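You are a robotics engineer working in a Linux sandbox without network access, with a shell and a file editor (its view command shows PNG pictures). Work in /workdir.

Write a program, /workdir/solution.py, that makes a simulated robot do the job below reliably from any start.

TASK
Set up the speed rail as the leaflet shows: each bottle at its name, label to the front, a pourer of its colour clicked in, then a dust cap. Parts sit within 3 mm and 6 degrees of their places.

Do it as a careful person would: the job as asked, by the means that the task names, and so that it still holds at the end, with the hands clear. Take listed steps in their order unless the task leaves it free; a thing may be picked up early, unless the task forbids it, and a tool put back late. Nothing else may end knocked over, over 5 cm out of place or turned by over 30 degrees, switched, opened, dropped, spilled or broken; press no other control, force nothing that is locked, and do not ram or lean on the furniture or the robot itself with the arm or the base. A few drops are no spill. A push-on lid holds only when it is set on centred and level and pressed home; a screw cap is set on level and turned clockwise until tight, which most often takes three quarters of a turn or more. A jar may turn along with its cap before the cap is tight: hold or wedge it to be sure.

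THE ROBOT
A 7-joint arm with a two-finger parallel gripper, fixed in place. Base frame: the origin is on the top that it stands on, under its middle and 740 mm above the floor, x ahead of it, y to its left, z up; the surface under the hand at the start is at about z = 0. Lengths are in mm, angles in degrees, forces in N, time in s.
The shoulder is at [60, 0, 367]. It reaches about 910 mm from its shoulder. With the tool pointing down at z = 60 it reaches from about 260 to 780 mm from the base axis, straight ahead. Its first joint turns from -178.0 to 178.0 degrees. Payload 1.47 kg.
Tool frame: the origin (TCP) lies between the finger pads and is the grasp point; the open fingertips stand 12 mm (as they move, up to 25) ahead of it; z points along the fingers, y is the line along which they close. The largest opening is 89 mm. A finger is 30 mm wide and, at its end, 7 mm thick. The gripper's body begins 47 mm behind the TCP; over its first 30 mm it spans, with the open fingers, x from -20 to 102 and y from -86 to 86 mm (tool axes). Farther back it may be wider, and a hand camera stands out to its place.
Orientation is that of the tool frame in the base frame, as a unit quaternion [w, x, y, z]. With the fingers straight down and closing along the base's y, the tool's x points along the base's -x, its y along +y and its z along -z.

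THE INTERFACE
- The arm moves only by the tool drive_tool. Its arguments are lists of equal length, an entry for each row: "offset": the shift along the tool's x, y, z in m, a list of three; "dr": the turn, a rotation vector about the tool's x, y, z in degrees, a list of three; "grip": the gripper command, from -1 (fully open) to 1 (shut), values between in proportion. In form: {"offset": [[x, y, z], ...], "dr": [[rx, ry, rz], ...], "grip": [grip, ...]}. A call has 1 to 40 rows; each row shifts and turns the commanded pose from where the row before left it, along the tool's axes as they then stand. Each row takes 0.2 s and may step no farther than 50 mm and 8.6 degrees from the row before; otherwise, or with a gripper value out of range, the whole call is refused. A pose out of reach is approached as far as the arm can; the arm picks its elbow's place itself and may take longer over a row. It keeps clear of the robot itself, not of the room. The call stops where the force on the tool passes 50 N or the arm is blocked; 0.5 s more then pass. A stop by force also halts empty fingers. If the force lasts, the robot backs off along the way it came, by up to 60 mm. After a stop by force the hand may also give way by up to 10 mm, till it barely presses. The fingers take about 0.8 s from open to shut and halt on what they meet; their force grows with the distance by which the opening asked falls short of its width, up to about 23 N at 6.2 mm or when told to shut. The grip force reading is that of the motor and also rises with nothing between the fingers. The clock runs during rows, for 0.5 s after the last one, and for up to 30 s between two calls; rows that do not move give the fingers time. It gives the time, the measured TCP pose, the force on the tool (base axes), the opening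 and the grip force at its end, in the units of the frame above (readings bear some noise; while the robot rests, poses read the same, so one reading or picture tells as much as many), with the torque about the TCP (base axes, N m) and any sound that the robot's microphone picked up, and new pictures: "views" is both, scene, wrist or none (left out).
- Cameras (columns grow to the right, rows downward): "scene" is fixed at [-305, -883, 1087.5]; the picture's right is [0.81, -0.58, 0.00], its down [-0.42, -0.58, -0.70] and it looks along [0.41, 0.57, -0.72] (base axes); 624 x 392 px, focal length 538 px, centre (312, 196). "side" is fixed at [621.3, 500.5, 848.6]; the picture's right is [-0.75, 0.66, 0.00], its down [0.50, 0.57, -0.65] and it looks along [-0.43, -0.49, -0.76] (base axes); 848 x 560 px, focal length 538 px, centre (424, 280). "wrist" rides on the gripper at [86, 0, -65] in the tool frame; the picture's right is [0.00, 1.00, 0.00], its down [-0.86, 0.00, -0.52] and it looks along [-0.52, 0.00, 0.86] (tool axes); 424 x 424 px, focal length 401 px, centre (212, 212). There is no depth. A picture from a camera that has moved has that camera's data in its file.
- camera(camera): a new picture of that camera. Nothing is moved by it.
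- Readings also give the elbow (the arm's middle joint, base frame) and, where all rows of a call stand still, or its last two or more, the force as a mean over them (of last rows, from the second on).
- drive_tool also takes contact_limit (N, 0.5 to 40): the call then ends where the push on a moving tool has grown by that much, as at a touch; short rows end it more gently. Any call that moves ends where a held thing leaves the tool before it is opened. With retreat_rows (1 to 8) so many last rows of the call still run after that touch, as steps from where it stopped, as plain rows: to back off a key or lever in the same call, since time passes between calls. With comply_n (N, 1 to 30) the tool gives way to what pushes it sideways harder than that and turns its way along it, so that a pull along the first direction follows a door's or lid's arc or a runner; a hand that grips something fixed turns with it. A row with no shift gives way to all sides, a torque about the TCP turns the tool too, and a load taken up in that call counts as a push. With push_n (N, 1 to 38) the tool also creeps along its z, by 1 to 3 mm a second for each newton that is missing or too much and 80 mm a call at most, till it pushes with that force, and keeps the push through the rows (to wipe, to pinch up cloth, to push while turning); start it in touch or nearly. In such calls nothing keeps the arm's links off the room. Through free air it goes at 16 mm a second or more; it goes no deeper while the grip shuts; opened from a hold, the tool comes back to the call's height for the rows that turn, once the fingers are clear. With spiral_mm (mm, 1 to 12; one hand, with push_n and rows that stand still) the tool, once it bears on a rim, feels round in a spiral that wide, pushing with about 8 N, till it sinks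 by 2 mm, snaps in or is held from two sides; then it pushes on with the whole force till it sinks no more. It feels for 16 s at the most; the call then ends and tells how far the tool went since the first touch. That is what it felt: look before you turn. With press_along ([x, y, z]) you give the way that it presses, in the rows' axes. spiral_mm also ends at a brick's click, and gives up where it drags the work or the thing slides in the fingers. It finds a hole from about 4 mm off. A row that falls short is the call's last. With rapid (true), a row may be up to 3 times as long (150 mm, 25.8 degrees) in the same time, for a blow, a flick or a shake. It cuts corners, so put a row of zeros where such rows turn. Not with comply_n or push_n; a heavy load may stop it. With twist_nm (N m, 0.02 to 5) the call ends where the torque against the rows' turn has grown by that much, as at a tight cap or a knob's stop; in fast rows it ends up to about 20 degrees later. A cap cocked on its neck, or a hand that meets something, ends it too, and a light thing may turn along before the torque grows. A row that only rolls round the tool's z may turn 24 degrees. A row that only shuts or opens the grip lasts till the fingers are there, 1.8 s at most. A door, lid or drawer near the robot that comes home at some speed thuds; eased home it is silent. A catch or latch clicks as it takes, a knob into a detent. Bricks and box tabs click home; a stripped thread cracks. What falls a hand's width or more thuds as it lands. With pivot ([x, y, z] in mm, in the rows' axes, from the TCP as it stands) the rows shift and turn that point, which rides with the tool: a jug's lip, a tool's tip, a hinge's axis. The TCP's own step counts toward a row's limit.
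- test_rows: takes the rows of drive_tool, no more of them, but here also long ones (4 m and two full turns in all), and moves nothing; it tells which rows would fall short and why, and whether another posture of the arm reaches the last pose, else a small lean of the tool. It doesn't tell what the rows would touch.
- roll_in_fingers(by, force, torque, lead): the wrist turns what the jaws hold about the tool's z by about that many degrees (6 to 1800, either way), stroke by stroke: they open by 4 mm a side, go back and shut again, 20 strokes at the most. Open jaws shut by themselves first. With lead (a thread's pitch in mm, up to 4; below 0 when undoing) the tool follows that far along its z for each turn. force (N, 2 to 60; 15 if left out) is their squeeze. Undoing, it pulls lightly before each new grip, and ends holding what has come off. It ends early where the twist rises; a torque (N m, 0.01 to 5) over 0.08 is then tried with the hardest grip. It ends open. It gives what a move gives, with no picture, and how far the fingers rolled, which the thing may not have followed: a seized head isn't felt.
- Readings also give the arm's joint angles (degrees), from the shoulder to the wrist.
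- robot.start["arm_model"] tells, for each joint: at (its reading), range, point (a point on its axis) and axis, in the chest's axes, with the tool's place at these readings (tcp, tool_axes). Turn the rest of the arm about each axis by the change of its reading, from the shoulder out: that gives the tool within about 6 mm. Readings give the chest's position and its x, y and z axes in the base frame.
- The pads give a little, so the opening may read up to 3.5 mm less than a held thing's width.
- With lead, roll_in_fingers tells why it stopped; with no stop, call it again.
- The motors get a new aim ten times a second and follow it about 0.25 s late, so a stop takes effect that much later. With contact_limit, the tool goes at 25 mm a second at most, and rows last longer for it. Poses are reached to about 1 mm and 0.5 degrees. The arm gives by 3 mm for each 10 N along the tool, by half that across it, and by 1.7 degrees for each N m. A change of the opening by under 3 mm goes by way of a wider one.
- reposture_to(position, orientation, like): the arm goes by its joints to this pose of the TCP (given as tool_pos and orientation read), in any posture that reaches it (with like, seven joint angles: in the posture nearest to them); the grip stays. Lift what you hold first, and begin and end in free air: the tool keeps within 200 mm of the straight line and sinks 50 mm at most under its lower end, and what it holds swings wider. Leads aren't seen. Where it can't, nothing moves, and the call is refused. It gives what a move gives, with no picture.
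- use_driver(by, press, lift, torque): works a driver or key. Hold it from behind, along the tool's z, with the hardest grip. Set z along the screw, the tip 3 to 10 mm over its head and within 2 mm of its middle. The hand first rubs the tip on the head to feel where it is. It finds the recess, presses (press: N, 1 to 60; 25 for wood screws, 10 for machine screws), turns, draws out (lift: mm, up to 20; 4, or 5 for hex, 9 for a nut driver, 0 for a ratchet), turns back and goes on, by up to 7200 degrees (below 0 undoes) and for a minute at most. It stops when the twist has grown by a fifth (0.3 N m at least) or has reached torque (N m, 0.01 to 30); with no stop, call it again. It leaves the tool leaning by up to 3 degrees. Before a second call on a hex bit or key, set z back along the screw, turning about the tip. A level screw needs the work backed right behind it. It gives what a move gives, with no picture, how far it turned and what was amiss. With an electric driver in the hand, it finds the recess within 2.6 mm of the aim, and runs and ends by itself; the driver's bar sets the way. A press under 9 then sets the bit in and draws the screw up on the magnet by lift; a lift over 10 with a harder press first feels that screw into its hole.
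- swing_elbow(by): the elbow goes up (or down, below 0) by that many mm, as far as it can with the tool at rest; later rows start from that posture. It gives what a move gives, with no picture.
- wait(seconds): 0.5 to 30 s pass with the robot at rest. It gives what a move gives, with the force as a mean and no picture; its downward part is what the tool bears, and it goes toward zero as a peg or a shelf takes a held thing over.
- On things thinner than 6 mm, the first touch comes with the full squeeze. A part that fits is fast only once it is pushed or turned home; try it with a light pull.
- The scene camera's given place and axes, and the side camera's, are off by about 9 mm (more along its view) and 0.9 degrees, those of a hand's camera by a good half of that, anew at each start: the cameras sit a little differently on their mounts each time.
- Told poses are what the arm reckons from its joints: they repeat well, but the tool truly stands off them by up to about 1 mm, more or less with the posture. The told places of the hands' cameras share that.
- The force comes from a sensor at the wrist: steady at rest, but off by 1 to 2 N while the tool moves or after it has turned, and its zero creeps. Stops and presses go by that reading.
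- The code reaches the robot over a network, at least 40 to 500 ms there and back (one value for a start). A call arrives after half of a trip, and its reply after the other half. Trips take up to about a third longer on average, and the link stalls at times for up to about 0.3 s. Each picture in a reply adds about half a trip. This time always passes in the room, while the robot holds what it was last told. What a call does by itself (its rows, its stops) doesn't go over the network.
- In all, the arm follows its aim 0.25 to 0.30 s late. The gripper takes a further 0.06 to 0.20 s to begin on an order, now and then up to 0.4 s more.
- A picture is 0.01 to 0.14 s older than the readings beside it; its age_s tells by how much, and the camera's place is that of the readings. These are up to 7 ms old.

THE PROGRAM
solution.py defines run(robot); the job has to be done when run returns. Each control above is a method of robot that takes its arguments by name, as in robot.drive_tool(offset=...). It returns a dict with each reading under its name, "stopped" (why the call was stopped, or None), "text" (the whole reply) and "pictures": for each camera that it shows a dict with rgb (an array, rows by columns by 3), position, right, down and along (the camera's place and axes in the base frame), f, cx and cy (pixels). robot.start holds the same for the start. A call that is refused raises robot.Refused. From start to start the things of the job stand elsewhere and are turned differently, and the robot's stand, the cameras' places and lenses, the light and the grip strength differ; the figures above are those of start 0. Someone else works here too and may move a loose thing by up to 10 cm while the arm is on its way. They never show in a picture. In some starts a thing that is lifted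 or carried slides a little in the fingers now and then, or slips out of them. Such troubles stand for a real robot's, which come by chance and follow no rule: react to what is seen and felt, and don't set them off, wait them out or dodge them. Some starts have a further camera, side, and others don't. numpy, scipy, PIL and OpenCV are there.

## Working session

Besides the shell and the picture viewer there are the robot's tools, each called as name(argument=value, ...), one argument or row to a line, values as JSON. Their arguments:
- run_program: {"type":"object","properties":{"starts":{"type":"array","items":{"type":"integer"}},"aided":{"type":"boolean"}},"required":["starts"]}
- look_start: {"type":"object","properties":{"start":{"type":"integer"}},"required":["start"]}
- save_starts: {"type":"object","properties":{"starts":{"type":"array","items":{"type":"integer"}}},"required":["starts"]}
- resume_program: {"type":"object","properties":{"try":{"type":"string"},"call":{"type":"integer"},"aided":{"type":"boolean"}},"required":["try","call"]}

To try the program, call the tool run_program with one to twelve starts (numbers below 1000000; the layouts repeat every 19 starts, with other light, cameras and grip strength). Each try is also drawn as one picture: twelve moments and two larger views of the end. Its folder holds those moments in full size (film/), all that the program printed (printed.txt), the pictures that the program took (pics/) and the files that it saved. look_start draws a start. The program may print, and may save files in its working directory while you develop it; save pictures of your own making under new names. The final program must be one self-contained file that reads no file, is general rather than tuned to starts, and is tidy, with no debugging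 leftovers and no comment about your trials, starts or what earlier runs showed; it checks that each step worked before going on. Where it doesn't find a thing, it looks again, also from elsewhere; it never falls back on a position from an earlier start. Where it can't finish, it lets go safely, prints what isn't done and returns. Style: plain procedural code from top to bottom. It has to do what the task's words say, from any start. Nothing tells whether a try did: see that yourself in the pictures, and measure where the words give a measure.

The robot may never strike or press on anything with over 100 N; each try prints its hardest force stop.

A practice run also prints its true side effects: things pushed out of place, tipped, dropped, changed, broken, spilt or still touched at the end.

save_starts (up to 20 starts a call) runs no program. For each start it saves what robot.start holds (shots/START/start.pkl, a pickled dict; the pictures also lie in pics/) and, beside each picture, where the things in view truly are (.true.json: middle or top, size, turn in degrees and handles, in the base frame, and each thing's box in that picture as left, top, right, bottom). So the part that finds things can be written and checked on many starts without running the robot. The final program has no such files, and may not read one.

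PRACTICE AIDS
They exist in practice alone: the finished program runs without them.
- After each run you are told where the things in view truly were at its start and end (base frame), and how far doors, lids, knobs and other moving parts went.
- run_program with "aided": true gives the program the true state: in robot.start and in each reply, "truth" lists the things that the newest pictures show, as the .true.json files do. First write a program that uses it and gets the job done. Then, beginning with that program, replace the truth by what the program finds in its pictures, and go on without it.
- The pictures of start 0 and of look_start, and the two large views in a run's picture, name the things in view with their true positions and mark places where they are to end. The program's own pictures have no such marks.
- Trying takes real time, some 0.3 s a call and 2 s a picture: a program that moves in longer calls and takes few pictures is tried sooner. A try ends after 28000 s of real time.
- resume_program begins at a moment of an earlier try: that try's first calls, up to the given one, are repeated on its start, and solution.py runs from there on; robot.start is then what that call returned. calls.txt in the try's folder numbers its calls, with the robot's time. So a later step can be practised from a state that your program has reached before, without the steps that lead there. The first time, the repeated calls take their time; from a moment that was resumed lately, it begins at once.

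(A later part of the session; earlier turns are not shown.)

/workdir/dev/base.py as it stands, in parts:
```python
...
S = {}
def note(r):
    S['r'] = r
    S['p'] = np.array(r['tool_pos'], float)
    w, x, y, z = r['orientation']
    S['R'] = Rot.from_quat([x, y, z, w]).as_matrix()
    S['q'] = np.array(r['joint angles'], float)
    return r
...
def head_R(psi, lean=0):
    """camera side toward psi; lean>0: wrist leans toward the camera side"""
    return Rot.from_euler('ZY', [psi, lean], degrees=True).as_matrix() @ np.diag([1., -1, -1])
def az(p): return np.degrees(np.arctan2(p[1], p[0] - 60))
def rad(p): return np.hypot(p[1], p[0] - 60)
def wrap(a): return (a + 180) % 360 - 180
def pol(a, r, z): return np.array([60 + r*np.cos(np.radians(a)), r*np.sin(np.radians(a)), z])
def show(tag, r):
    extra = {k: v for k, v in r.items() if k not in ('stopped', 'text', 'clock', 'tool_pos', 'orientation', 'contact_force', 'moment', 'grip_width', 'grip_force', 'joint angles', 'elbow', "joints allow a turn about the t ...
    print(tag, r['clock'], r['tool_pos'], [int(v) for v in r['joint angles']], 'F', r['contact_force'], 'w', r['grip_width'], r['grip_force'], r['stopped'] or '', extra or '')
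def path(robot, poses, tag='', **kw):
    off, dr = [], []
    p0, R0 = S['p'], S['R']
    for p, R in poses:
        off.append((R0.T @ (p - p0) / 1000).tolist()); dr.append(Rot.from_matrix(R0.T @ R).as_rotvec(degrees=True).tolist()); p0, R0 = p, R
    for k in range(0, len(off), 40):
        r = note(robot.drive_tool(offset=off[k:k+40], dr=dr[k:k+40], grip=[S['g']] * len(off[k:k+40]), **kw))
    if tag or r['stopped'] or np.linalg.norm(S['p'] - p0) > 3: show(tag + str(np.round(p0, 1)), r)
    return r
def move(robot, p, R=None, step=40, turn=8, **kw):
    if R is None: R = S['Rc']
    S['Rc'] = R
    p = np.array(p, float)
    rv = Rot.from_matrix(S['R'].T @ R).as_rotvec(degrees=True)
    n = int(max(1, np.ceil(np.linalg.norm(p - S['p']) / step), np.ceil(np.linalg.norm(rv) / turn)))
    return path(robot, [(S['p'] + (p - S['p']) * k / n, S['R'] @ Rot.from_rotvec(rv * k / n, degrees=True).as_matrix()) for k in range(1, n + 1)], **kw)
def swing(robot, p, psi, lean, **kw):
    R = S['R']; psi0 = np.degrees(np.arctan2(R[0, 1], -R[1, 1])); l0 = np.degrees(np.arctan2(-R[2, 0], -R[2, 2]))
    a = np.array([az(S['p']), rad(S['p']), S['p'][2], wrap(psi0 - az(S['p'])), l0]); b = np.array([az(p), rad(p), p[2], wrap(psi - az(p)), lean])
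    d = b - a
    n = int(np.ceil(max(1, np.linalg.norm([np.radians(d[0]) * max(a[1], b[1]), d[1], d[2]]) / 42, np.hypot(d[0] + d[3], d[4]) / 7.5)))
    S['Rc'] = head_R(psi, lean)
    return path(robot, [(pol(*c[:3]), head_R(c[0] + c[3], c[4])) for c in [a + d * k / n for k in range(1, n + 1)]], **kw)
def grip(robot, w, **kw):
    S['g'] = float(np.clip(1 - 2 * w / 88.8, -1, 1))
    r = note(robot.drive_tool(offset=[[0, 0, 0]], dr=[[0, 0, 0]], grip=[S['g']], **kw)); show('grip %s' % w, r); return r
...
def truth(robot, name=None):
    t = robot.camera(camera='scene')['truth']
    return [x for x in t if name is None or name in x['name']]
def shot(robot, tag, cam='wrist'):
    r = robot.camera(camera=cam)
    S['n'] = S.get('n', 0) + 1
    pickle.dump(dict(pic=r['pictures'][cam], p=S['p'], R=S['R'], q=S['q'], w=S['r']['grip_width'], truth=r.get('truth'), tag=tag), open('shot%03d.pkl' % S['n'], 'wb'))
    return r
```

```bash
cd /workdir; head -28 $(ls -d runs/*/ | tail -1)printed.txt | cut -c1-330;  python3 dev/shots.py last 5 0.9
```

```text
up[526.4  -8.3 398.3] 1.0 [526.5, -7.8, 398.7] [-85, 33, 103, 106, -32, 83, -155] F [0.1, 0.2, 0.0] w 88.8 0.0  
zero 1.9 [526.5, -7.7, 398.3] [-85, 32, 103, 106, -32, 83, -155] F [0.1, 0.3, 0.1] w 88.8 0.1  {'mean force': [0.08, 0.02, -0.09]}
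zero 2.7 [526.5, -7.7, 398.3] [-85, 32, 103, 106, -32, 83, -155] F [-0.1, 0.1, -0.1] w 88.8 0.0  {'mean force': [0.1, 0.01, -0.11]}
+.3 3.6 [526.5, -7.7, 398.2] [-85, 32, 103, 106, -32, 83, -155] F [0.3, 0.0, -0.1] w 88.8 0.0  
+.3 4.4 [526.5, -7.7, 398.2] [-85, 32, 103, 106, -32, 83, -155] F [0.1, 0.0, 0.0] w 88.8 0.0  
+.3 5.3 [526.8, -6.5, 398.2] [-85, 32, 103, 106, -32, 83, -155] F [0.2, 0.0, 0.1] w 88.8 0.0  
+.3 6.1 [526.8, -6.7, 398.3] [-85, 32, 103, 106, -32, 83, -155] F [0.2, 0.0, 0.2] w 88.8 0.1  
-.3 7.0 [526.8, -6.7, 398.3] [-85, 32, 103, 106, -32, 83, -155] F [0.0, 0.0, -0.1] w 88.8 0.1  
-.3 7.8 [526.4, -7.9, 398.1] [-85, 32, 103, 106, -32, 83, -155] F [-0.1, -0.1, 0.0] w 88.8 0.1  
-.3 8.7 [526.3, -7.7, 398.1] [-85, 32, 103, 106, -32, 83, -155] F [0.0, -0.3, 0.0] w 88.8 0.0  
-.3 9.5 [526.3, -7.7, 398.1] [-85, 32, 103, 106, -32, 83, -155] F [0.0, 0.0, -0.3] w 88.8 0.1  
repost 13.4 [379.7, 0.0, 400.3] [0, -31, 0, 133, 0, 77, 0] F [0.7, -0.8, 1.3] w 88.8 0.0  
over[220.  247.9 250. ] 15.9 [220.4, 246.8, 248.3] [21, -35, 35, 156, 23, 55, 40] F [0.4, -1.3, 1.9] w 88.8 0.1  
over[215. 104. 250.] 17.6 [215.1, 104.0, 249.2] [19, -64, 15, 173, 14, 70, 22] F [0.7, -0.7, 1.6] w 88.8 0.1  
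over[210.  -39.9 250. ] 19.3 [209.6, -39.1, 250.2] [-5, -77, -9, 177, -9, 79, -4] F [0.5, -0.5, 1.7] w 88.8 0.0  
at[299. 391. 155.] 26.3 [299.8, 391.0, 155.4] [29, 23, 23, 117, 6, 53, 43] F [0.5, -1.2, 1.7] w 88.8 0.1  
grip 0 28.2 [300.1, 390.8, 155.2] [29, 24, 23, 117, 6, 53, 43] F [0.3, -1.7, 2.6] w 26.5 27.4  {'mean force': [0.38, -1.22, 2.39]}
lift[299. 391. 340.] 31.0 [298.4, 392.0, 340.5] [27, 8, 25, 104, 11, 81, 44] F [0.3, -0.9, -2.2] w 26.5 28.3  
[{'name': 'cola syrup bottle', 'centre': [298.0, 392.0, 263.0], 'size': [52.0, 52.0, 156.0], 'yaw': -85.0, 'tilt': 0, 'foot_top_z': [185.0, 341.0]}]
above[221.3 283.9 210. ] 35.2 [221.4, 283.5, 210.4] [25, -8, 25, 145, 23, 57, 36] F [0.1, -0.8, -2.0] w 26.5 27.7  
[{'name': 'cola syrup bottle', 'centre': [221.0, 284.0, 133.0], 'size': [52.0, 52.0, 156.0], 'yaw': -92.0, 'tilt': 0, 'foot_top_z': [55.0, 211.0]}]
down[221.3 283.9 150. ] 38.4 [220.8, 283.5, 161.4] [25, 0, 26, 147, 21, 47, 36] F [0.1, -0.2, -2.7] w 26.5 27.8 stopped in row 2: the force on the tool changed by as much as was asked; the commanded pose now lies on the row's line, as far along as the tool got {'stopped in row 2': "the force on the tool changed by as much as was
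grip 50 40.0 [220.9, 283.5, 161.4] [25, 0, 26, 147, 21, 47, 36] F [0.2, 0.0, -0.2] w 49.9 0.0  {'mean force': [0.06, -0.06, -0.57]}
above[221.3 283.9 210. ] 41.1 [221.7, 283.5, 209.9] [25, -8, 25, 145, 23, 56, 37] F [-0.2, 0.0, -0.1] w 49.9 0.0  
[{'name': 'cola syrup bottle', 'centre': [221.0, 283.0, 84.0], 'size': [52.0, 52.0, 156.0], 'yaw': -92.0, 'tilt': 0, 'foot_top_z': [6.0, 162.0]}]
over pourer[ 283. -308.  300.] 48.0 [283.1, -308.2, 300.5] [-40, -20, -21, 144, 14, 50, 98] F [-0.4, 1.0, -2.1] w 49.9 0.1  
at[ 283. -308.   44.] 52.9 [283.1, -307.6, 43.8] [-37, 26, -18, 141, 82, 25, 37] F [-0.2, 0.1, -0.1] w 49.9 0.1  
grip 0 54.6 [283.0, -307.7, 43.9] [-36, 26, -18, 141, 81, 25, 37] F [-0.1, -0.2, -0.2] w 27.6 27.8  {'mean force': [-0.09, 0.0, 0.02]}
```

View /workdir/tmp/m.png

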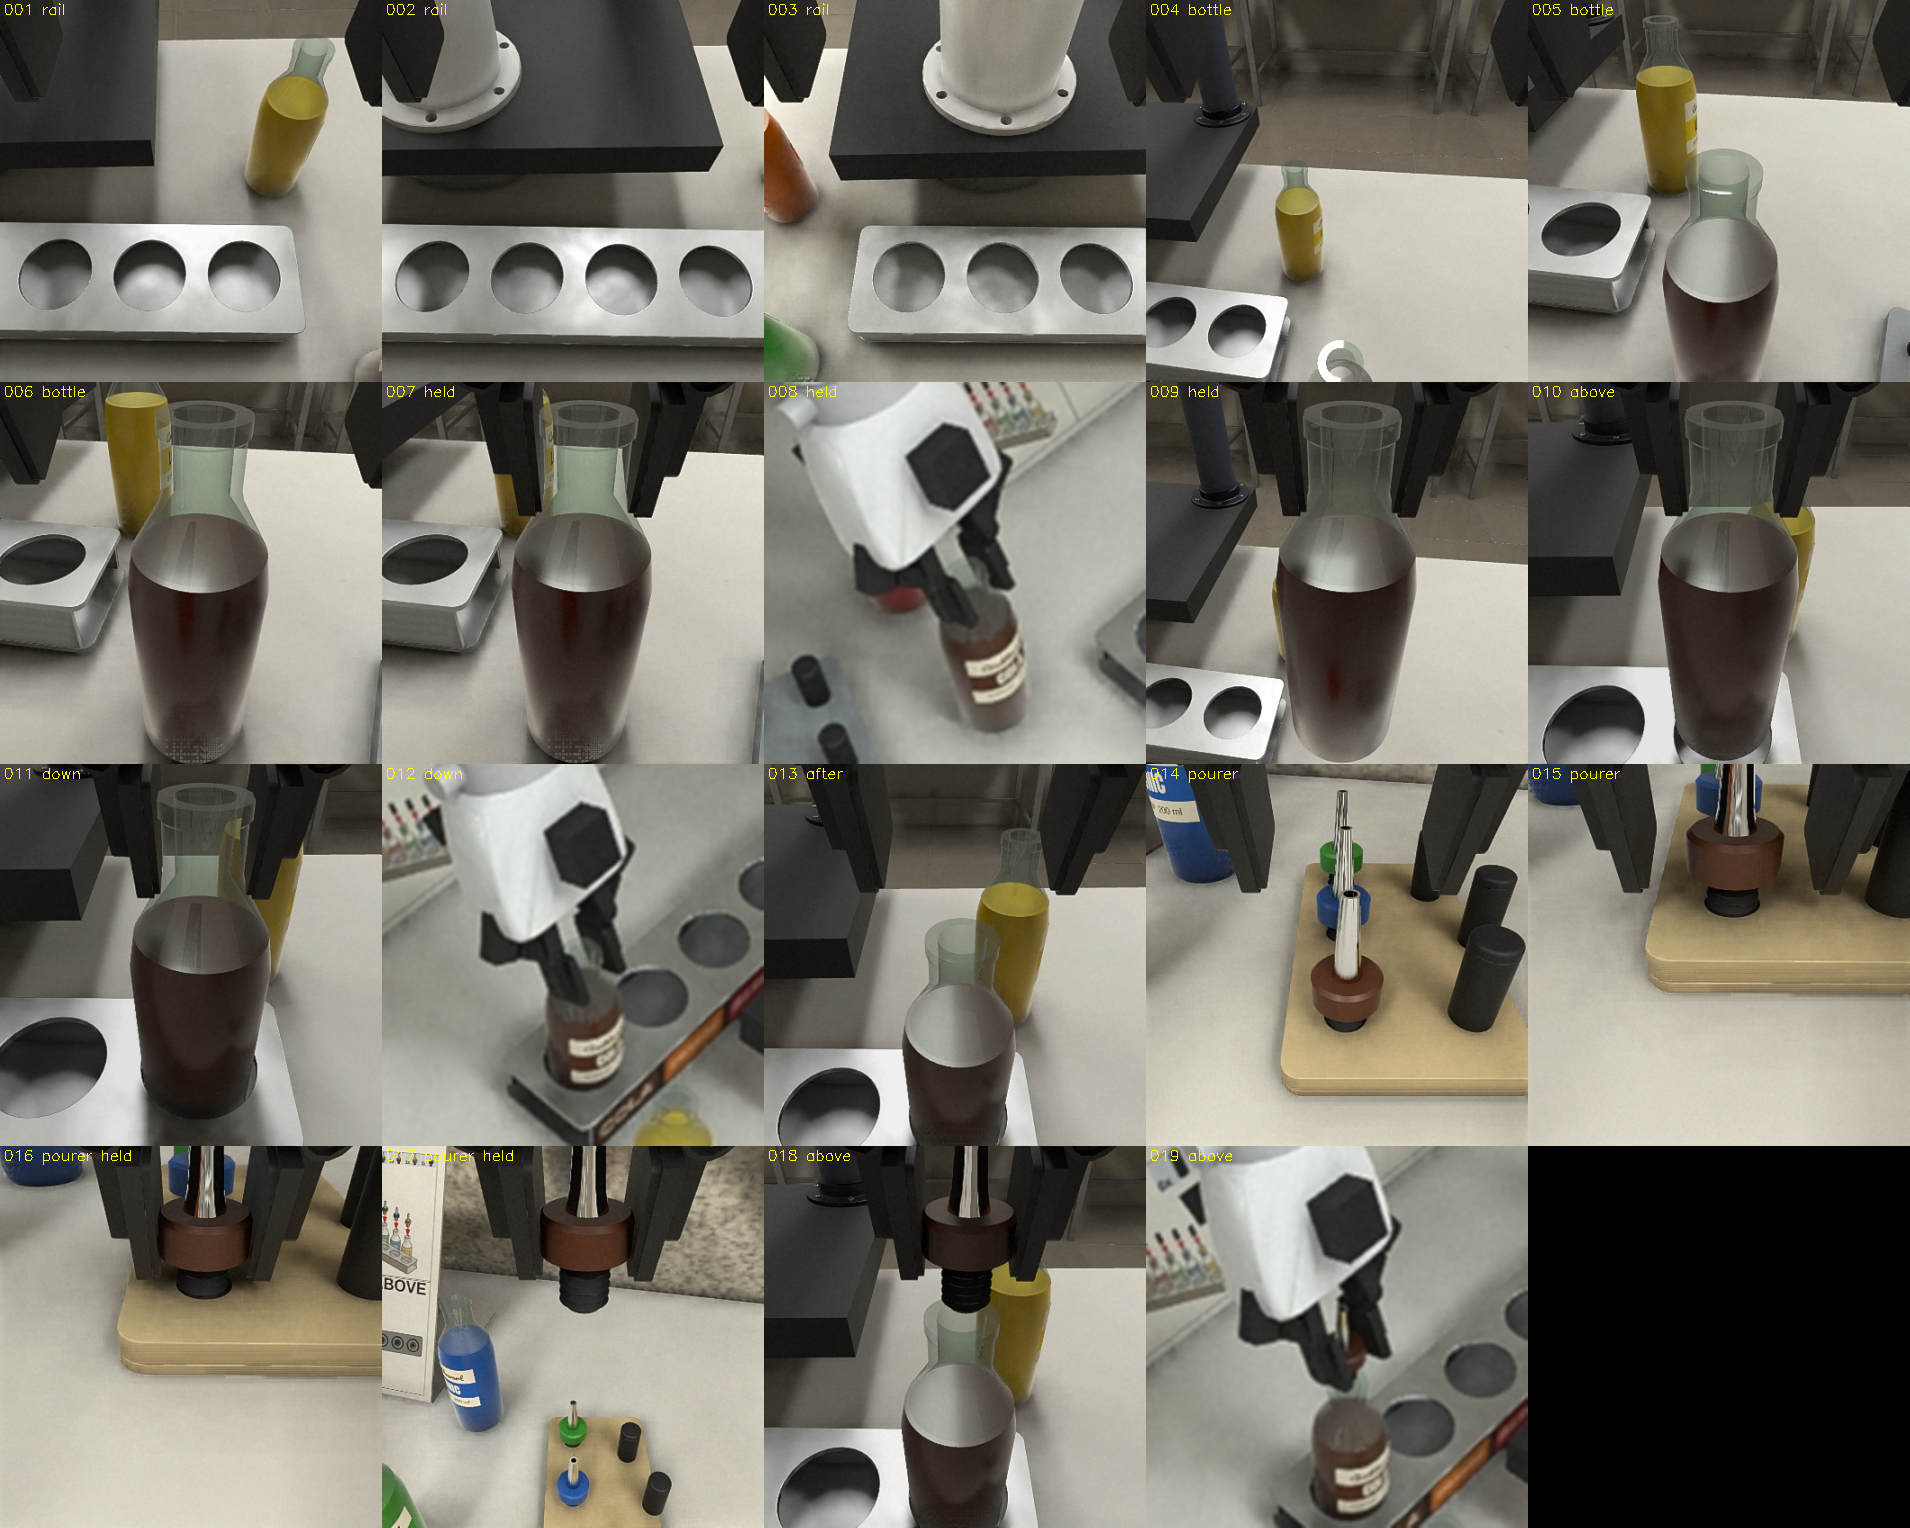

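```bash
cd /workdir; tail -3 runs/006_start1/calls.txt | cut -c1-200; sed -i "s/r\['stopped'\] or '', extra or '')/(r['stopped'] or '')[:60], {k: v for k, v in extra.items() if not k.startswith('stopped')} or '')/" dev/base.py
cat > dev/e1.py <<'E'
def run(robot):
    note(robot.start); S['g'] = 1; S['Rc'] = head_R(-2, 20)
    def pt(n): print([(x['centre'], x['tilt'], x['foot_top_z']) for x in truth(robot, n) if np.hypot(x['centre'][0]-221, x['centre'][1]-284) < 40])
    h = np.array([221.2, 283.5])
    for k in range(14):
        d = S['Rc'].T @ np.array([0, 0, -0.002])
        r = note(robot.drive_tool(offset=[d.tolist(), [0,0,0], [0,0,0]], dr=[[0, 0, 0]]*3, grip=[1]*3)); show('step', r)
        if r['contact_force'][2] > 30: break
    pt('brown'); pt('cola'); shot(robot, 'pressed')
    grip(robot, 50); shot(robot, 'pressed')
    move(robot, [h[0], h[1], 240]); shot(robot, 'pressed'); pt('brown'); pt('cola')
    move(robot, [h[0], h[1], 300])
    c = [337, 494]
    swing(robot, [c[0], c[1], 300], -21, 20)
    move(robot, [c[0], c[1], 110]); shot(robot, 'cap')
    move(robot, [c[0], c[1], 55], tag='at', contact_limit=5); shot(robot, 'cap')
    grip(robot, 0); shot(robot, 'cap held')
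    move(robot, [c[0], c[1], 300]); shot(robot, 'cap held')
    swing(robot, [h[0], h[1], 300], -2, 20)
    move(robot, [h[0], h[1], 265], tag='above'); shot(robot, 'above'); pt('cap')
    move(robot, [h[0], h[1], 230], tag='in', contact_limit=4); shot(robot, 'in'); pt('cap')
    for k in range(10):
        d = S['Rc'].T @ np.array([0, 0, -0.002])
        r = note(robot.drive_tool(offset=[d.tolist(), [0,0,0], [0,0,0]], dr=[[0, 0, 0]]*3, grip=[1]*3)); show('step', r)
        if r['contact_force'][2] > 20: break
    shot(robot, 'pressed'); pt('cap')
    grip(robot, 50)
    move(robot, [h[0], h[1], 270]); shot(robot, 'done'); pt('')
E
cat dev/base.py dev/e1.py > solution.py
```

```text
50 63.5 s drive_tool
51 63.6 s camera
52 63.8 s camera
```

resume_program(
  try="006_start1",
  call=52,
  aided=true,
)

```text
start 1: the program ran to its end; ended at 119 s after 56 calls; force stops 0; side effects: none; picture: runs/007_start1/film.png
truly, at the start (base frame, mm): speed rail middle [215.0, 104.0, 21.0], turned -92.0 degrees; cola syrup bottle middle [299.0, 391.0, 78.0], turned -85.0 degrees; dust cap middle [293.0, -360.0, 33.0], turned -79.0 degrees; orange syrup bottle middle [116.0, -197.0, 78.0], turned -102.0 degrees; dust cap middle [281.0, 516.0, 33.0], turned -111.0 degrees; berry syrup bottle middle [426.0, 368.0, 78.0], turned 45.0 degrees; dust cap middle [337.0, 494.0, 33.0], turned -111.0 degrees; lime syrup bottle middle [266.0, -172.0, 78.0], turned -53.0 degrees; dust cap middle [348.0, -368.0, 33.0], turned 141.0 degrees; tonic syrup bottle middle [421.0, -175.0, 78.0], turned -121.0 degrees; dust cap middle [394.0, -341.0, 33.0], turned -86.0 degrees; lemon syrup bottle middle [107.0, 327.0, 78.0], turned -158.0 degrees; dust cap middle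 [393.0, 473.0, 33.0], turned -111.0 degrees; brown pourer middle [283.0, -308.0, 37.0], turned -169.0 degrees; orange pourer middle [412.0, 522.0, 37.0], turned 159.0 degrees; red pourer middle [300.0, 565.0, 37.0], turned 159.0 degrees
truly, at the end (base frame, mm): speed rail middle [215.0, 104.0, 21.0], turned -92.0 degrees; cola syrup bottle middle [223.0, 285.0, 84.0], turned -93.0 degrees; dust cap middle [293.0, -360.0, 33.0], turned -79.0 degrees; orange syrup bottle middle [116.0, -197.0, 78.0], turned -102.0 degrees; dust cap middle [281.0, 516.0, 33.0], turned -111.0 degrees; berry syrup bottle middle [426.0, 368.0, 78.0], turned 45.0 degrees; dust cap middle [224.0, 285.0, 195.0], turned -92.0 degrees; lime syrup bottle middle [266.0, -172.0, 78.0], turned -53.0 degrees; dust cap middle [348.0, -368.0, 33.0], turned 141.0 degrees; tonic syrup bottle middle [421.0, -175.0, 78.0], turned -121.0 degrees; dust cap middle [394.0, -341.0, 33.0], turned -86.0 degrees; lemon syrup bottle middle [107.0, 327.0, 78.0], turned -158.0 degrees; dust cap middle [393.0, 473.0, 33.0], turned -111.0 degrees; brown pourer middle [223.0, 285.0, 175.0], turned -2.0 degrees; orange pourer middle [412.0, 522.0, 37.0], turned 159.0 degrees; red pourer middle [300.0, 565.0, 37.0], turned 159.0 degrees
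81.7] [26, -3, 24, 146, 22, 51, 36] F [0.5, -1.0, 1.6] w 50.4 0.1  {'mean force': [0.53, -0.91, 2.06]}
[([222.0, 285.0, 175.0], 0, [142.0, 208.0])]
[([222.0, 285.0, 84.0], 0, [6.0, 162.0])]
at[337. 494.  55.] 93.1 [336.6, 494.7, 55.6] [37, 48, 20, 98, 6, 41, 68] F [0.0, 0.1, -0.2] w 50.4 0.0  
grip 0 95.3 [337.3, 494.5, 56.2] [37, 48, 20, 98, 6, 41, 67] F [-0.2, -0.1, 0.3] w 18.9 27.8  {'mean force': [-0.17, 0.05, 0.13]}
above[221.2 283.5 265. ] 100.5 [221.3, 283.8, 265.6] [26, -14, 22, 141, 22, 67, 38] F [-0.3, -0.3, 0.0] w 18.9 28.1  
[([221.0, 284.0, 242.0], 0, [221.0, 262.0])]
in[221.2 283.5 230. ] 103.0 [221.6, 283.5, 230.1] [26, -11, 23, 143, 22, 60, 37] F [-0.4, 0.0, 0.0] w 18.9 27.9  
[([222.0, 283.0, 206.0], 1, [186.0, 227.0])]
step 104.6 [221.7, 283.5, 227.3] [26, -10, 23, 144, 22, 60, 37] F [-0.1, -0.1, -0.1] w 18.9 28.5  {'mean force': [0.0, -0.01, -0.19]}
step 105.9 [221.7, 283.3, 225.4] [26, -10, 24, 144, 22, 60, 37] F [0.0, -0.1, 0.0] w 18.9 28.0  {'mean force': [0.01, -0.1, -0.08]}
step 107.1 [221.8, 283.4, 223.5] [26, -10, 24, 144, 22, 59, 37] F [0.1, 0.0, -0.3] w 18.9 28.5  {'mean force': [0.05, -0.14, -0.1]}
step 108.4 [221.8, 283.4, 221.3] [26, -9, 24, 144, 22, 59, 37] F [0.1, 0.2, -0.3] w 18.9 27.9  {'mean force': [0.16, 0.03, -0.24]}
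step 109.6 [221.7, 283.5, 219.3] [26, -9, 24, 144, 22, 58, 37] F [0.0, 0.5, -0.1] w 18.9 28.2  {'mean force': [0.19, 0.36, -0.17]}
step 110.9 [221.8, 283.7, 218.4] [26, -9, 24, 144, 22, 58, 37] F [-0.4, -0.3, 3.0] w 18.9 27.3  {'mean force': [-0.39, -0.41, 2.85]}
step 112.1 [222.3, 284.2, 218.4] [26, -9, 24, 144, 22, 58, 37] F [-1.5, -1.1, 8.1] w 18.9 27.9  {'mean force': [-1.47, -1.26, 8.25]}
step 113.4 [222.7, 284.6, 218.4] [26, -9, 24, 144, 22, 58, 37] F [-1.8, -1.9, 12.7] w 18.9 27.6  {'mean force': [-1.97, -1.76, 12.79]}
step 114.6 [223.2, 285.1, 218.6] [26, -8, 24, 144, 22, 58, 37] F [-2.4, -2.6, 17.8] w 18.9 28.0  {'mean force': [-2.44, -2.55, 17.75]}
step 115.9 [223.9, 285.2, 218.7] [26, -8, 24, 144, 22, 58, 37] F [-2.7, -2.9, 21.8] w 18.9 27.7  {'mean force': [-2.91, -2.83, 21.91]}
[([224.0, 285.0, 195.0], 0, [174.0, 215.0])]
grip 50 118.0 [223.7, 285.1, 218.5] [26, -8, 24, 144, 22, 58, 37] F [-0.1, 0.1, 0.2] w 49.9 0.0  {'mean force': [-0.07, -0.18, 0.09]}
[221.2 283.5 270. ] 119.0 [219.1, 281.9, 260.3] [26, -14, 22, 142, 23, 67, 38] F [-0.1, -0.1, -0.7] w 49.9 0.1  
[([223.0, 285.0, 84.0], 0, [6.0, 162.0]), ([224.0, 285.0, 195.0], 0, [174.0, 215.0]), ([223.0, 285.0, 175.0], 0, [142.0, 208.0])]
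```

```bash
cd /workdir; head -24 $(ls -d runs/*/ | tail -1)printed.txt | cut -c1-330;  python3 dev/shots.py last 6 0.7
```

```text
step 65.1 [221.3, 284.0, 205.6] [26, -7, 24, 145, 22, 56, 37] F [0.3, -0.8, 2.0] w 27.6 28.3  {'mean force': [0.42, -0.95, 1.97]}
step 66.4 [221.2, 283.9, 203.7] [26, -7, 24, 145, 22, 55, 37] F [0.7, -0.9, 1.9] w 27.6 27.5  {'mean force': [0.39, -1.01, 1.86]}
step 67.6 [221.3, 284.0, 201.6] [26, -7, 24, 145, 22, 55, 37] F [0.6, -1.0, 2.0] w 27.6 27.5  {'mean force': [0.45, -0.97, 1.76]}
step 68.9 [221.3, 283.9, 199.5] [26, -6, 24, 145, 22, 54, 37] F [0.4, -1.0, 1.8] w 27.6 27.6  {'mean force': [0.43, -0.98, 1.8]}
step 70.1 [221.1, 283.9, 197.4] [26, -6, 24, 146, 22, 54, 37] F [0.2, -1.5, 2.1] w 27.6 28.3  {'mean force': [0.14, -1.37, 2.07]}
step 71.4 [221.4, 284.0, 196.0] [26, -6, 24, 146, 22, 54, 37] F [0.1, -1.2, 2.0] w 27.6 27.2  {'mean force': [0.24, -1.36, 1.98]}
step 72.6 [221.5, 284.2, 193.3] [26, -5, 24, 146, 22, 53, 37] F [0.0, -1.6, 1.5] w 27.6 28.2  {'mean force': [0.17, -1.5, 1.88]}
step 73.9 [221.4, 284.1, 191.3] [26, -5, 24, 146, 22, 53, 37] F [-0.2, -1.5, 2.0] w 27.6 28.3  {'mean force': [0.17, -1.42, 2.0]}
step 75.1 [221.3, 284.2, 189.2] [26, -5, 24, 146, 22, 52, 37] F [0.0, -1.5, 1.8] w 27.6 28.1  {'mean force': [0.08, -1.52, 2.07]}
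step 76.4 [221.5, 284.2, 188.1] [26, -4, 24, 146, 22, 52, 37] F [-0.1, -1.6, 1.9] w 27.6 27.8  {'mean force': [-0.08, -1.46, 1.98]}
step 77.6 [221.8, 284.5, 186.3] [26, -4, 24, 146, 22, 52, 36] F [0.1, -1.7, 3.7] w 27.6 27.9  {'mean force': [0.08, -1.88, 3.64]}
step 78.9 [221.7, 284.5, 184.0] [26, -4, 24, 146, 22, 51, 36] F [0.0, -1.7, 3.4] w 27.6 28.0  {'mean force': [-0.12, -1.64, 3.72]}
step 80.1 [222.0, 284.2, 182.8] [26, -3, 24, 146, 22, 51, 36] F [-0.2, -1.7, 5.4] w 27.6 28.3  {'mean force': [-0.27, -1.89, 5.47]}
step 81.4 [222.2, 284.6, 181.8] [26, -3, 24, 146, 22, 51, 36] F [-0.4, -1.2, 7.5] w 27.6 28.1  {'mean force': [-0.41, -1.24, 7.51], 'heard': 'snap'}
[([222.0, 285.0, 175.0], 0, [142.0, 208.0])]
[([222.0, 285.0, 84.0], 0, [6.0, 162.0])]
grip 50 83.6 [222.1, 284.5, 181.7] [26, -3, 24, 146, 22, 51, 36] F [0.5, -1.0, 1.6] w 50.4 0.1  {'mean force': [0.53, -0.91, 2.06]}
[([222.0, 285.0, 175.0], 0, [142.0, 208.0])]
[([222.0, 285.0, 84.0], 0, [6.0, 162.0])]
at[337. 494.  55.] 93.1 [336.6, 494.7, 55.6] [37, 48, 20, 98, 6, 41, 68] F [0.0, 0.1, -0.2] w 50.4 0.0  
grip 0 95.3 [337.3, 494.5, 56.2] [37, 48, 20, 98, 6, 41, 67] F [-0.2, -0.1, 0.3] w 18.9 27.8  {'mean force': [-0.17, 0.05, 0.13]}
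above[221.2 283.5 265. ] 100.5 [221.3, 283.8, 265.6] [26, -14, 22, 141, 22, 67, 38] F [-0.3, -0.3, 0.0] w 18.9 28.1  
[([221.0, 284.0, 242.0], 0, [221.0, 262.0])]
in[221.2 283.5 230. ] 103.0 [221.6, 283.5, 230.1] [26, -11, 23, 143, 22, 60, 37] F [-0.4, 0.0, 0.0] w 18.9 27.9  
```

View /workdir/tmp/m.png

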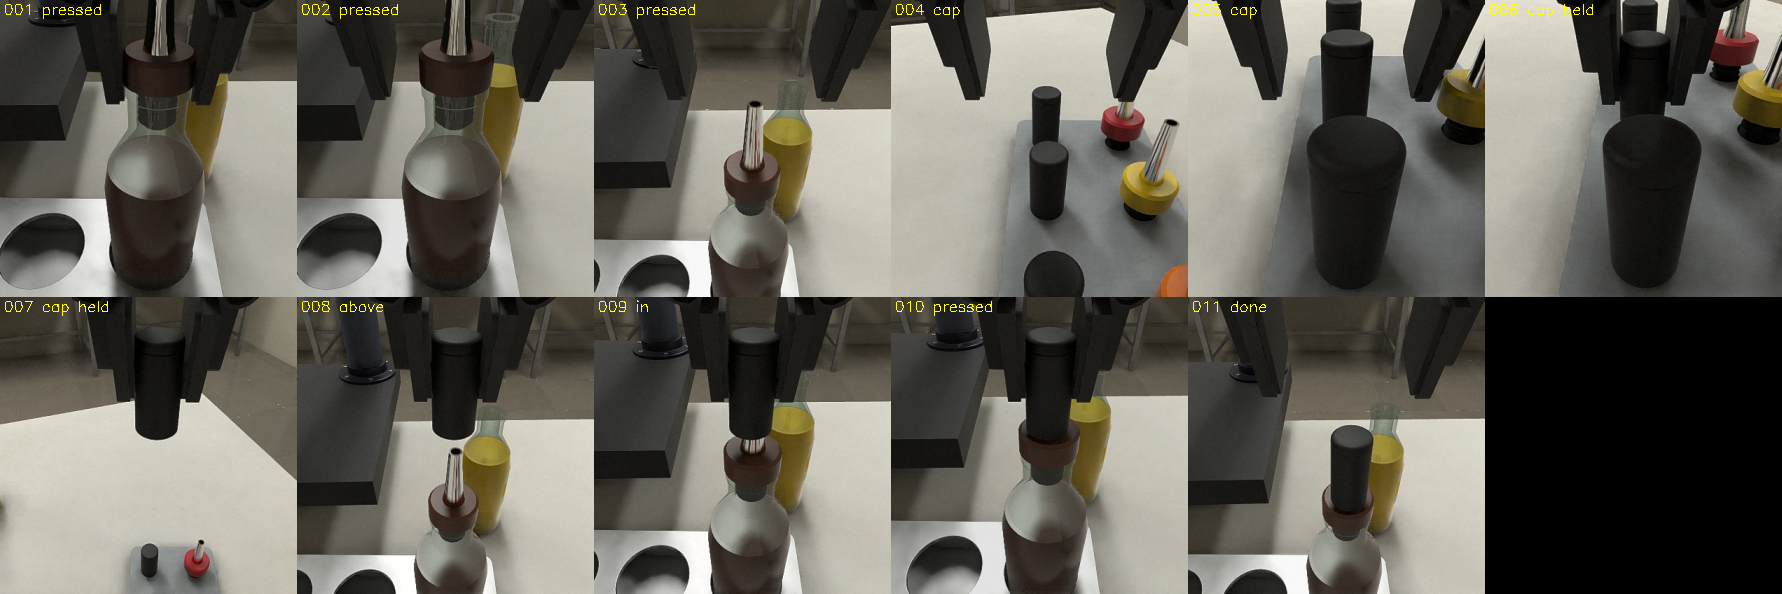

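```bash
cd /workdir
python3 - <<'E'
s=open('/workdir/dev/base.py').read()
s=s.replace("S = {}\n","S = {}\nimport builtins\ndef print(*a):\n    with open('log.txt','a') as f: builtins.print(*a, file=f)\n")
s=s.replace("p0, R0 = S['p'], S['R']\n","p0, R0 = S['pc'], S['Rcmd']\n")
s=s.replace("    if tag or r['stopped']","    S['pc'], S['Rcmd'] = (S['p'], S['R']) if r['stopped'] or 'out of reach' in r['text'] else (p0, R0)\n    if tag or 'heard' in r or r['stopped']")
s=s.replace("wrap(psi0 - az(S['p'])), l0]","wrap(psi0 - az(S['p']) + S['q'][6]) - S['q'][6], l0]")
s=s.replace("""    rv = Rot.from_matrix(S['R'].T @ R).as_rotvec(degrees=True)
    n = int(max(1, np.ceil(np.linalg.norm(p - S['p']) / step), np.ceil(np.linalg.norm(rv) / turn)))
    return path(robot, [(S['p'] + (p - S['p']) * k / n, S['R'] @""","""    rv = Rot.from_matrix(S['Rcmd'].T @ R).as_rotvec(degrees=True)
    n = int(max(1, np.ceil(np.linalg.norm(p - S['pc']) / step), np.ceil(np.linalg.norm(rv) / turn)))
    return path(robot, [(S['pc'] + (p - S['pc']) * k / n, S['Rcmd'] @""")
s=s.replace("grip=[S['g']] * len(off[k:k+40]), **kw))\n","grip=[S['g']] * len(off[k:k+40]), **kw))\n        if r['stopped']: break\n")
s=s.replace("[:60]","[:160]")
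open('/workdir/dev/base.py','w').write(s)
E
cat > dev/e2.py <<'E'
NAMES = ['cola', 'orange', 'berry', 'lime', 'tonic', 'lemon']
COL = ['brown', 'orange', 'red', 'green', 'blue', 'yellow']
def dirv(a): return np.array([np.cos(np.radians(a)), np.sin(np.radians(a)), 0])
def view(robot, c, psi, lean, d, tag):
    R = head_R(psi, lean)
    p = np.array(c, float) - R @ (np.array([86, 0, -65]) + d * np.array([-0.517, 0, 0.856]))
    swing(robot, p, psi, lean); return shot(robot, tag)
def clampsi(psi, c, m=140): return az(c) + np.clip(wrap(psi - az(c)), -m, m)
def get(r, name): 
    t = [x for x in r['truth'] if name in x['name']]
    return t[0] if t else None
def rel(r, name):
    t = [x for x in r['truth'] if name in x['name'] and np.linalg.norm(np.array(x['centre']) - S['p']) < 110]
    print('   rel', name, [(np.round(np.array(x['centre']) - S['p'], 1).tolist(), x['yaw'], x['tilt']) for x in t], 'w', S['r']['grip_width'])
def run(robot):
    note(robot.start); S['g'] = -1; S['Rc'] = S['Rcmd'] = S['R']; S['pc'] = S['p']
    T = {x['name']: x for x in robot.start['truth']}
    caps = [np.array(x['centre']) for x in robot.start['truth'] if 'cap' in x['name']]
    move(robot, [S['p'][0], S['p'][1], 400])
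    sg = 1 if az(S['p']) < 0 else -1
    for a in np.arange(-98, 99, 28) * sg:
        swing(robot, pol(a, 370, 520), a, -28); shot(robot, 'survey')
    rail = T['speed rail']; u = dirv(rail['yaw']); back = rail['yaw'] + 90; c = np.array(rail['centre']) + [0, 0, 21]
    for k, dpsi, lean, d in ((-1.5, 70, 0, 330), (-1.5, 0, 15, 300), (0, 0, -10, 360), (1.5, 0, 15, 300), (1.5, -70, 0, 330)):
        view(robot, c + u * 72 * k, back + dpsi, lean, d, 'rail')
    move(robot, [S['pc'][0], S['pc'][1], 340])
    holes = [c + u * 72 * (k - 2.5) for k in range(6)]
    done = []
    for k in sorted(range(6), key=lambda k: rad(holes[k])):
        nm = NAMES[k] + ' syrup bottle'; b = T[nm]; h = holes[k]
        c = np.array(b['centre'])
        r = view(robot, c, az(c), -5, 330, 'bottle ' + NAMES[k]); b = get(r, nm) or b; c = np.array(b['centre'])
        if b['tilt'] > 10:
            view(robot, c, az(c) + 80, 0, 330, 'lying'); view(robot, c, az(c) - 80, 0, 330, 'lying'); continue
        r = view(robot, c, clampsi(b['yaw'] - 90, c, 135 if rad(c) > 330 else 95), 5, 290, 'label ' + NAMES[k])
        if not FULL: continue
        psi = clampsi(b['yaw'] + 90, c)
        for t in range(3):
            swing(robot, [c[0], c[1], 260], psi, 20); move(robot, [c[0], c[1], 205]); r = shot(robot, 'pre ' + NAMES[k]); b = get(r, nm) or b
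            if np.linalg.norm(b['centre'] - c) < 2: break
            print('MOVED', nm, c, b); c = np.array(b['centre']); move(robot, [S['pc'][0], S['pc'][1], 260])
        move(robot, [c[0], c[1], 159]); grip(robot, 0); rel(shot(robot, 'grasp ' + NAMES[k]), nm)
        if move(robot, [c[0], c[1], 345])['stopped'] or swing(robot, [h[0], h[1], 345], back, 20)['stopped'] or move(robot, [h[0], h[1], 215])['stopped']:
            show('wait', robot.wait(seconds=2)); print('DROP', get(shot(robot, 'drop'), nm)); grip(robot, 89); move(robot, [S['pc'][0], S['pc'][1], 345]); continue
        rel(shot(robot, 'above ' + NAMES[k]), nm)
        move(robot, [h[0], h[1], 163], contact_limit=6, tag='down'); grip(robot, 50)
        move(robot, [h[0], h[1], 260]); grip(robot, 89)
        side = 1 if wrap(az(h) - back) > 0 else -1
        r = view(robot, [h[0], h[1], 80], back + side * 105, 10, 300, 'check ' + NAMES[k]); print(get(r, nm), h, rail['yaw']); done.append(k)
    P = {}
    for first, names in (('brown', ('brown', 'blue', 'green')), ('red', ('red', 'yellow', 'orange'))):
        t = T[first + ' pourer']
        for j, n in enumerate(names): P[n] = np.array(t['centre']) + 60 * j * dirv(t['yaw'] + 180)
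    def best(c, others):
        def cost(a):
            pts = [c + dirv(a + s * 90) * 26 + dirv(a) * x for s in (-1, 1) for x in (-20, 0, 15)]
            d = min(np.linalg.norm((p - o)[:2]) for p in pts for o in others) - 14
            d2 = min(np.linalg.norm((c + dirv(a) * 108 - o)[:2]) for o in others) - 40
            return -min(d, d2, 15) + abs(wrap(a - az(c) - (0 if rad(c) < 540 else -90 * np.sign(az(c))))) * 0.02
        return min(az(c) + np.arange(-120, 121, 10), key=cost)
    for kind in ('pourer', 'cap'):
        for k in (done if FULL else (4, 5)):
            h = holes[k]
            c = P.pop(COL[k]) if kind == 'pourer' else caps.pop(0)
            nm = COL[k] + ' pourer' if kind == 'pourer' else 'cap'
            psi = best(c, list(P.values()) + caps + holes); S['g'] = 0
            move(robot, [S['pc'][0], S['pc'][1], 290]); swing(robot, [c[0], c[1], 290], psi, 15)
            view(robot, c, psi, 0, 230, 'look ' + nm)
            z = 45 if kind == 'pourer' else 55
            move(robot, [c[0], c[1], z + 58], head_R(psi, 15)); grip(robot, 42 if kind == 'pourer' else 34); r = shot(robot, 'pre ' + nm)
            if not FULL: continue
            t = sorted([np.array(x['centre']) for x in r['truth'] if nm in x['name']], key=lambda x: np.linalg.norm(x - c))
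            if t and np.linalg.norm(t[0] - c) > 3: print('MOVED?', nm, c, t[0])
            elif t: c = t[0]
            move(robot, [c[0], c[1], z], contact_limit=6); grip(robot, 0); rel(shot(robot, 'grasp ' + nm), nm)
            za = 212 if kind == 'pourer' else 260
            if move(robot, [c[0], c[1], 290])['stopped'] or swing(robot, [h[0], h[1], 290], back, 15)['stopped'] or move(robot, [h[0], h[1], za])['stopped']:
                show('wait', robot.wait(seconds=2)); print('DROP', [x for x in shot(robot, 'drop')['truth'] if nm in x['name']]); grip(robot, 50); continue
            rel(shot(robot, 'above ' + nm), nm)
            if kind == 'pourer':
                r = move(robot, [h[0], h[1], 190], step=2, contact_limit=4, tag='in')
                if not r['stopped']: move(robot, [h[0], h[1], 179], step=2, tag='press')
            else:
                move(robot, [h[0], h[1], 216], step=4, contact_limit=4, tag='on')
            grip(robot, 45); move(robot, [h[0], h[1], za + 15]); shot(robot, 'after ' + nm)
    move(robot, [S['pc'][0], S['pc'][1], 330])
    if FULL:
        for k in (0.5, 2.5, 4.5): view(robot, holes[0] + u * 72 * k + [0, 0, 120], back, 15, 260, 'final')
E
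(cat dev/base.py; echo "FULL = True"; cat dev/e2.py) > solution.py
```

```text
(no output)
```

run_program(
  starts=[0,2,8,11],
  aided=true,
)

```text
start 0: the program ran to its end; ended at 503 s after 326 calls; force stops 0; side effects: none; picture: runs/008_start0/film.png
truly, at the start (base frame, mm): speed rail middle [253.0, -99.0, 21.0], turned -88.0 degrees; cola syrup bottle middle [287.0, 180.0, 78.0], turned -76.0 degrees; dust cap middle [246.0, -575.0, 33.0], turned 161.0 degrees; orange syrup bottle middle [69.0, -249.0, 78.0], turned -124.0 degrees; dust cap middle [279.0, 296.0, 33.0], turned -170.0 degrees; berry syrup bottle middle [422.0, 179.0, 78.0], turned -112.0 degrees; dust cap middle [325.0, 289.0, 33.0], turned -79.0 degrees; lime syrup bottle middle [288.0, -379.0, 78.0], turned -60.0 degrees; dust cap middle [291.0, -550.0, 33.0], turned -82.0 degrees; tonic syrup bottle middle [385.0, -367.0, 78.0], turned -89.0 degrees; dust cap middle [350.0, -542.0, 33.0], turned -82.0 degrees; lemon syrup bottle middle [120.0, 336.0, 24.0], turned 175.0 degrees; dust cap middle [384.0, 300.0, 33.0], turned -79.0 degrees; brown pourer middle [224.0, -505.0, 37.0], turned -172.0 degrees; orange pourer middle [374.0, 352.0, 37.0], turned -169.0 degrees; red pourer middle [256.0, 329.0, 37.0], turned -169.0 degrees
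truly, at the end (base frame, mm): speed rail middle [253.0, -99.0, 21.0], turned -88.0 degrees; cola syrup bottle middle [247.0, 81.0, 84.0], turned -88.0 degrees; dust cap middle [249.0, 9.0, 195.0], turned 112.0 degrees; orange syrup bottle middle [249.0, 9.0, 84.0], turned -90.0 degrees; dust cap middle [251.0, -64.0, 195.0], turned -142.0 degrees; berry syrup bottle middle [252.0, -63.0, 84.0], turned -84.0 degrees; dust cap middle [246.0, 81.0, 195.0], turned -145.0 degrees; lime syrup bottle middle [255.0, -135.0, 84.0], turned -88.0 degrees; dust cap middle [254.0, -135.0, 195.0], turned -113.0 degrees; tonic syrup bottle middle [257.0, -208.0, 84.0], turned -88.0 degrees; dust cap middle [256.0, -207.0, 195.0], turned -108.0 degrees; lemon syrup bottle middle [120.0, 336.0, 24.0], turned 175.0 degrees; dust cap middle [384.0, 299.0, 33.0], turned -79.0 degrees; brown pourer middle [247.0, 81.0, 175.0], turned -69.0 degrees; orange pourer middle [249.0, 9.0, 175.0], turned 115.0 degrees; red pourer middle [252.0, -63.0, 175.0], turned 74.0 degrees

start 2: the program ran to its end; ended at 623 s after 375 calls; force stops 0; side effects: none; picture: runs/008_start2/film.png
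truly, at the start (base frame, mm): speed rail middle [242.0, 99.0, 21.0], turned -106.0 degrees; cola syrup bottle middle [291.0, 372.0, 78.0], turned -73.0 degrees; dust cap middle [151.0, -332.0, 33.0], turned -105.0 degrees; orange syrup bottle middle [166.0, -182.0, 78.0], turned -111.0 degrees; dust cap middle [278.0, 475.0, 33.0], turned -85.0 degrees; berry syrup bottle middle [433.0, 370.0, 78.0], turned -106.0 degrees; dust cap middle [322.0, 488.0, 33.0], turned -42.0 degrees; lime syrup bottle middle [283.0, -182.0, 78.0], turned -97.0 degrees; dust cap middle [209.0, -347.0, 33.0], turned -105.0 degrees; tonic syrup bottle middle [426.0, -163.0, 78.0], turned -96.0 degrees; dust cap middle [255.0, -379.0, 33.0], turned 134.0 degrees; lemon syrup bottle middle [188.0, 370.0, 78.0], turned -94.0 degrees; dust cap middle [398.0, 485.0, 33.0], turned -85.0 degrees; brown pourer middle [165.0, -280.0, 37.0], turned 165.0 degrees; orange pourer middle [394.0, 538.0, 37.0], turned -175.0 degrees; red pourer middle [274.0, 528.0, 37.0], turned -175.0 degrees
truly, at the end (base frame, mm): speed rail middle [242.0, 99.0, 21.0], turned -106.0 degrees; cola syrup bottle middle [292.0, 272.0, 84.0], turned -107.0 degrees; dust cap middle [191.0, -75.0, 183.0], turned -48.0 degrees; orange syrup bottle middle [273.0, 203.0, 84.0], turned -106.0 degrees; dust cap middle [213.0, -6.0, 195.0], turned -137.0 degrees; berry syrup bottle middle [252.0, 133.0, 84.0], turned -107.0 degrees; dust cap middle [232.0, 65.0, 195.0], turned -20.0 degrees; lime syrup bottle middle [232.0, 64.0, 84.0], turned -106.0 degrees; dust cap middle [251.0, 133.0, 195.0], turned -54.0 degrees; tonic syrup bottle middle [212.0, -6.0, 84.0], turned -106.0 degrees; dust cap middle [271.0, 203.0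, 195.0], turned -179.0 degrees; lemon syrup bottle middle [192.0, -72.0, 84.0], turned -106.0 degrees; dust cap middle [291.0, 272.0, 195.0], turned -66.0 degrees; brown pourer middle [292.0, 272.0, 175.0], turned -106.0 degrees; orange pourer middle [273.0, 203.0, 175.0], turned -140.0 degrees; red pourer middle [252.0, 133.0, 175.0], turned 90.0 degrees

start 8: the program ran to its end; ended at 626 s after 377 calls; force stops 0; side effects: none; picture: runs/008_start8/film.png
truly, at the start (base frame, mm): speed rail middle [219.0, 99.0, 21.0], turned -99.0 degrees; cola syrup bottle middle [287.0, 380.0, 78.0], turned -76.0 degrees; dust cap middle [213.0, -346.0, 33.0], turned -98.0 degrees; orange syrup bottle middle [127.0, -209.0, 78.0], turned -126.0 degrees; dust cap middle [148.0, 499.0, 33.0], turned -94.0 degrees; berry syrup bottle middle [413.0, 391.0, 78.0], turned -94.0 degrees; dust cap middle [199.0, 497.0, 33.0], turned 150.0 degrees; lime syrup bottle middle [287.0, -180.0, 78.0], turned -59.0 degrees; dust cap middle [272.0, -355.0, 33.0], turned -98.0 degrees; tonic syrup bottle middle [338.0, -84.0, 78.0], turned -92.0 degrees; dust cap middle [331.0, -363.0, 33.0], turned -98.0 degrees; lemon syrup bottle middle [205.0, 380.0, 78.0], turned -125.0 degrees; dust cap middle [268.0, 490.0, 33.0], turned -94.0 degrees; brown pourer middle [220.0, -294.0, 37.0], turned 172.0 degrees; orange pourer middle [272.0, 543.0, 37.0], turned 176.0 degrees; red pourer middle [152.0, 552.0, 37.0], turned 176.0 degrees
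truly, at the end (base frame, mm): speed rail middle [219.0, 99.0, 21.0], turned -99.0 degrees; cola syrup bottle middle [247.0, 278.0, 84.0], turned -99.0 degrees; dust cap middle [201.0, -7.0, 195.0], turned -41.0 degrees; orange syrup bottle middle [237.0, 206.0, 84.0], turned -99.0 degrees; dust cap middle [190.0, -79.0, 195.0], turned 97.0 degrees; berry syrup bottle middle [224.0, 134.0, 84.0], turned -99.0 degrees; dust cap middle [214.0, 64.0, 195.0], turned 66.0 degrees; lime syrup bottle middle [214.0, 63.0, 84.0], turned -99.0 degrees; dust cap middle [225.0, 135.0, 195.0], turned -47.0 degrees; tonic syrup bottle middle [202.0, -7.0, 84.0], turned -99.0 degrees; dust cap middle [237.0, 206.0, 195.0], turned -53.0 degrees; lemon syrup bottle middle [190.0, -79.0, 84.0], turned -99.0 degrees; dust cap middle [247.0, 277.0, 195.0], turned -170.0 degrees; brown pourer middle [247.0, 278.0, 175.0], turned -115.0 degrees; orange pourer middle [237.0, 206.0, 175.0], turned 179.0 degrees; red pourer middle [224.0, 134.0, 175.0], turned 96.0 degrees

start 11: the program ran to its end; ended at 549 s after 373 calls; force stops 0; side effects: none; picture: runs/008_start11/film.png
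truly, at the start (base frame, mm): speed rail middle [259.0, -125.0, 21.0], turned -132.0 degrees; cola syrup bottle middle [472.0, 66.0, 78.0], turned -121.0 degrees; dust cap middle [-48.0, -436.0, 33.0], turned -135.0 degrees; orange syrup bottle middle [-3.0, -259.0, 78.0], turned -143.0 degrees; dust cap middle [526.0, 150.0, 33.0], turned -118.0 degrees; berry syrup bottle middle [507.0, -31.0, 78.0], turned -140.0 degrees; dust cap middle [595.0, 113.0, 33.0], turned -41.0 degrees; lime syrup bottle middle [76.0, -330.0, 78.0], turned -104.0 degrees; dust cap middle [-5.0, -478.0, 33.0], turned -135.0 degrees; tonic syrup bottle middle [190.0, -421.0, 78.0], turned -96.0 degrees; dust cap middle [37.0, -520.0, 33.0], turned -135.0 degrees; lemon syrup bottle middle [383.0, 161.0, 78.0], turned -141.0 degrees; dust cap middle [632.0, 94.0, 33.0], turned -118.0 degrees; brown pourer middle [-11.0, -398.0, 37.0], turned 135.0 degrees; orange pourer middle [657.0, 141.0, 37.0], turned 152.0 degrees; red pourer middle [551.0, 197.0, 37.0], turned 152.0 degrees
truly, at the end (base frame, mm): speed rail middle [259.0, -125.0, 21.0], turned -132.0 degrees; cola syrup bottle middle [380.0, 9.0, 84.0], turned -132.0 degrees; dust cap middle [235.0, -152.0, 183.0], turned -75.0 degrees; orange syrup bottle middle [332.0, -45.0, 84.0], turned -131.0 degrees; dust cap middle [186.0, -205.0, 195.0], turned -177.0 degrees; berry syrup bottle middle [283.0, -97.0, 84.0], turned -132.0 degrees; dust cap middle [283.0, -98.0, 195.0], turned -44.0 degrees; lime syrup bottle middle [236.0, -153.0, 84.0], turned -132.0 degrees; dust cap middle [138.0, -259.0, 195.0], turned -78.0 degrees; tonic syrup bottle middle [186.0, -205.0, 84.0], turned -136.0 degrees; dust cap middle [34.0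, -539.0, 21.0], turned 160.0 degrees; lemon syrup bottle middle [137.0, -258.0, 84.0], turned -132.0 degrees; dust cap middle [130.0, 103.0, 9.0], turned 60.0 degrees; brown pourer middle [380.0, 9.0, 175.0], turned -145.0 degrees; orange pourer middle [332.0, -45.0, 175.0], turned -163.0 degrees; red pourer middle [283.0, -97.0, 175.0], turned 69.0 degrees
```

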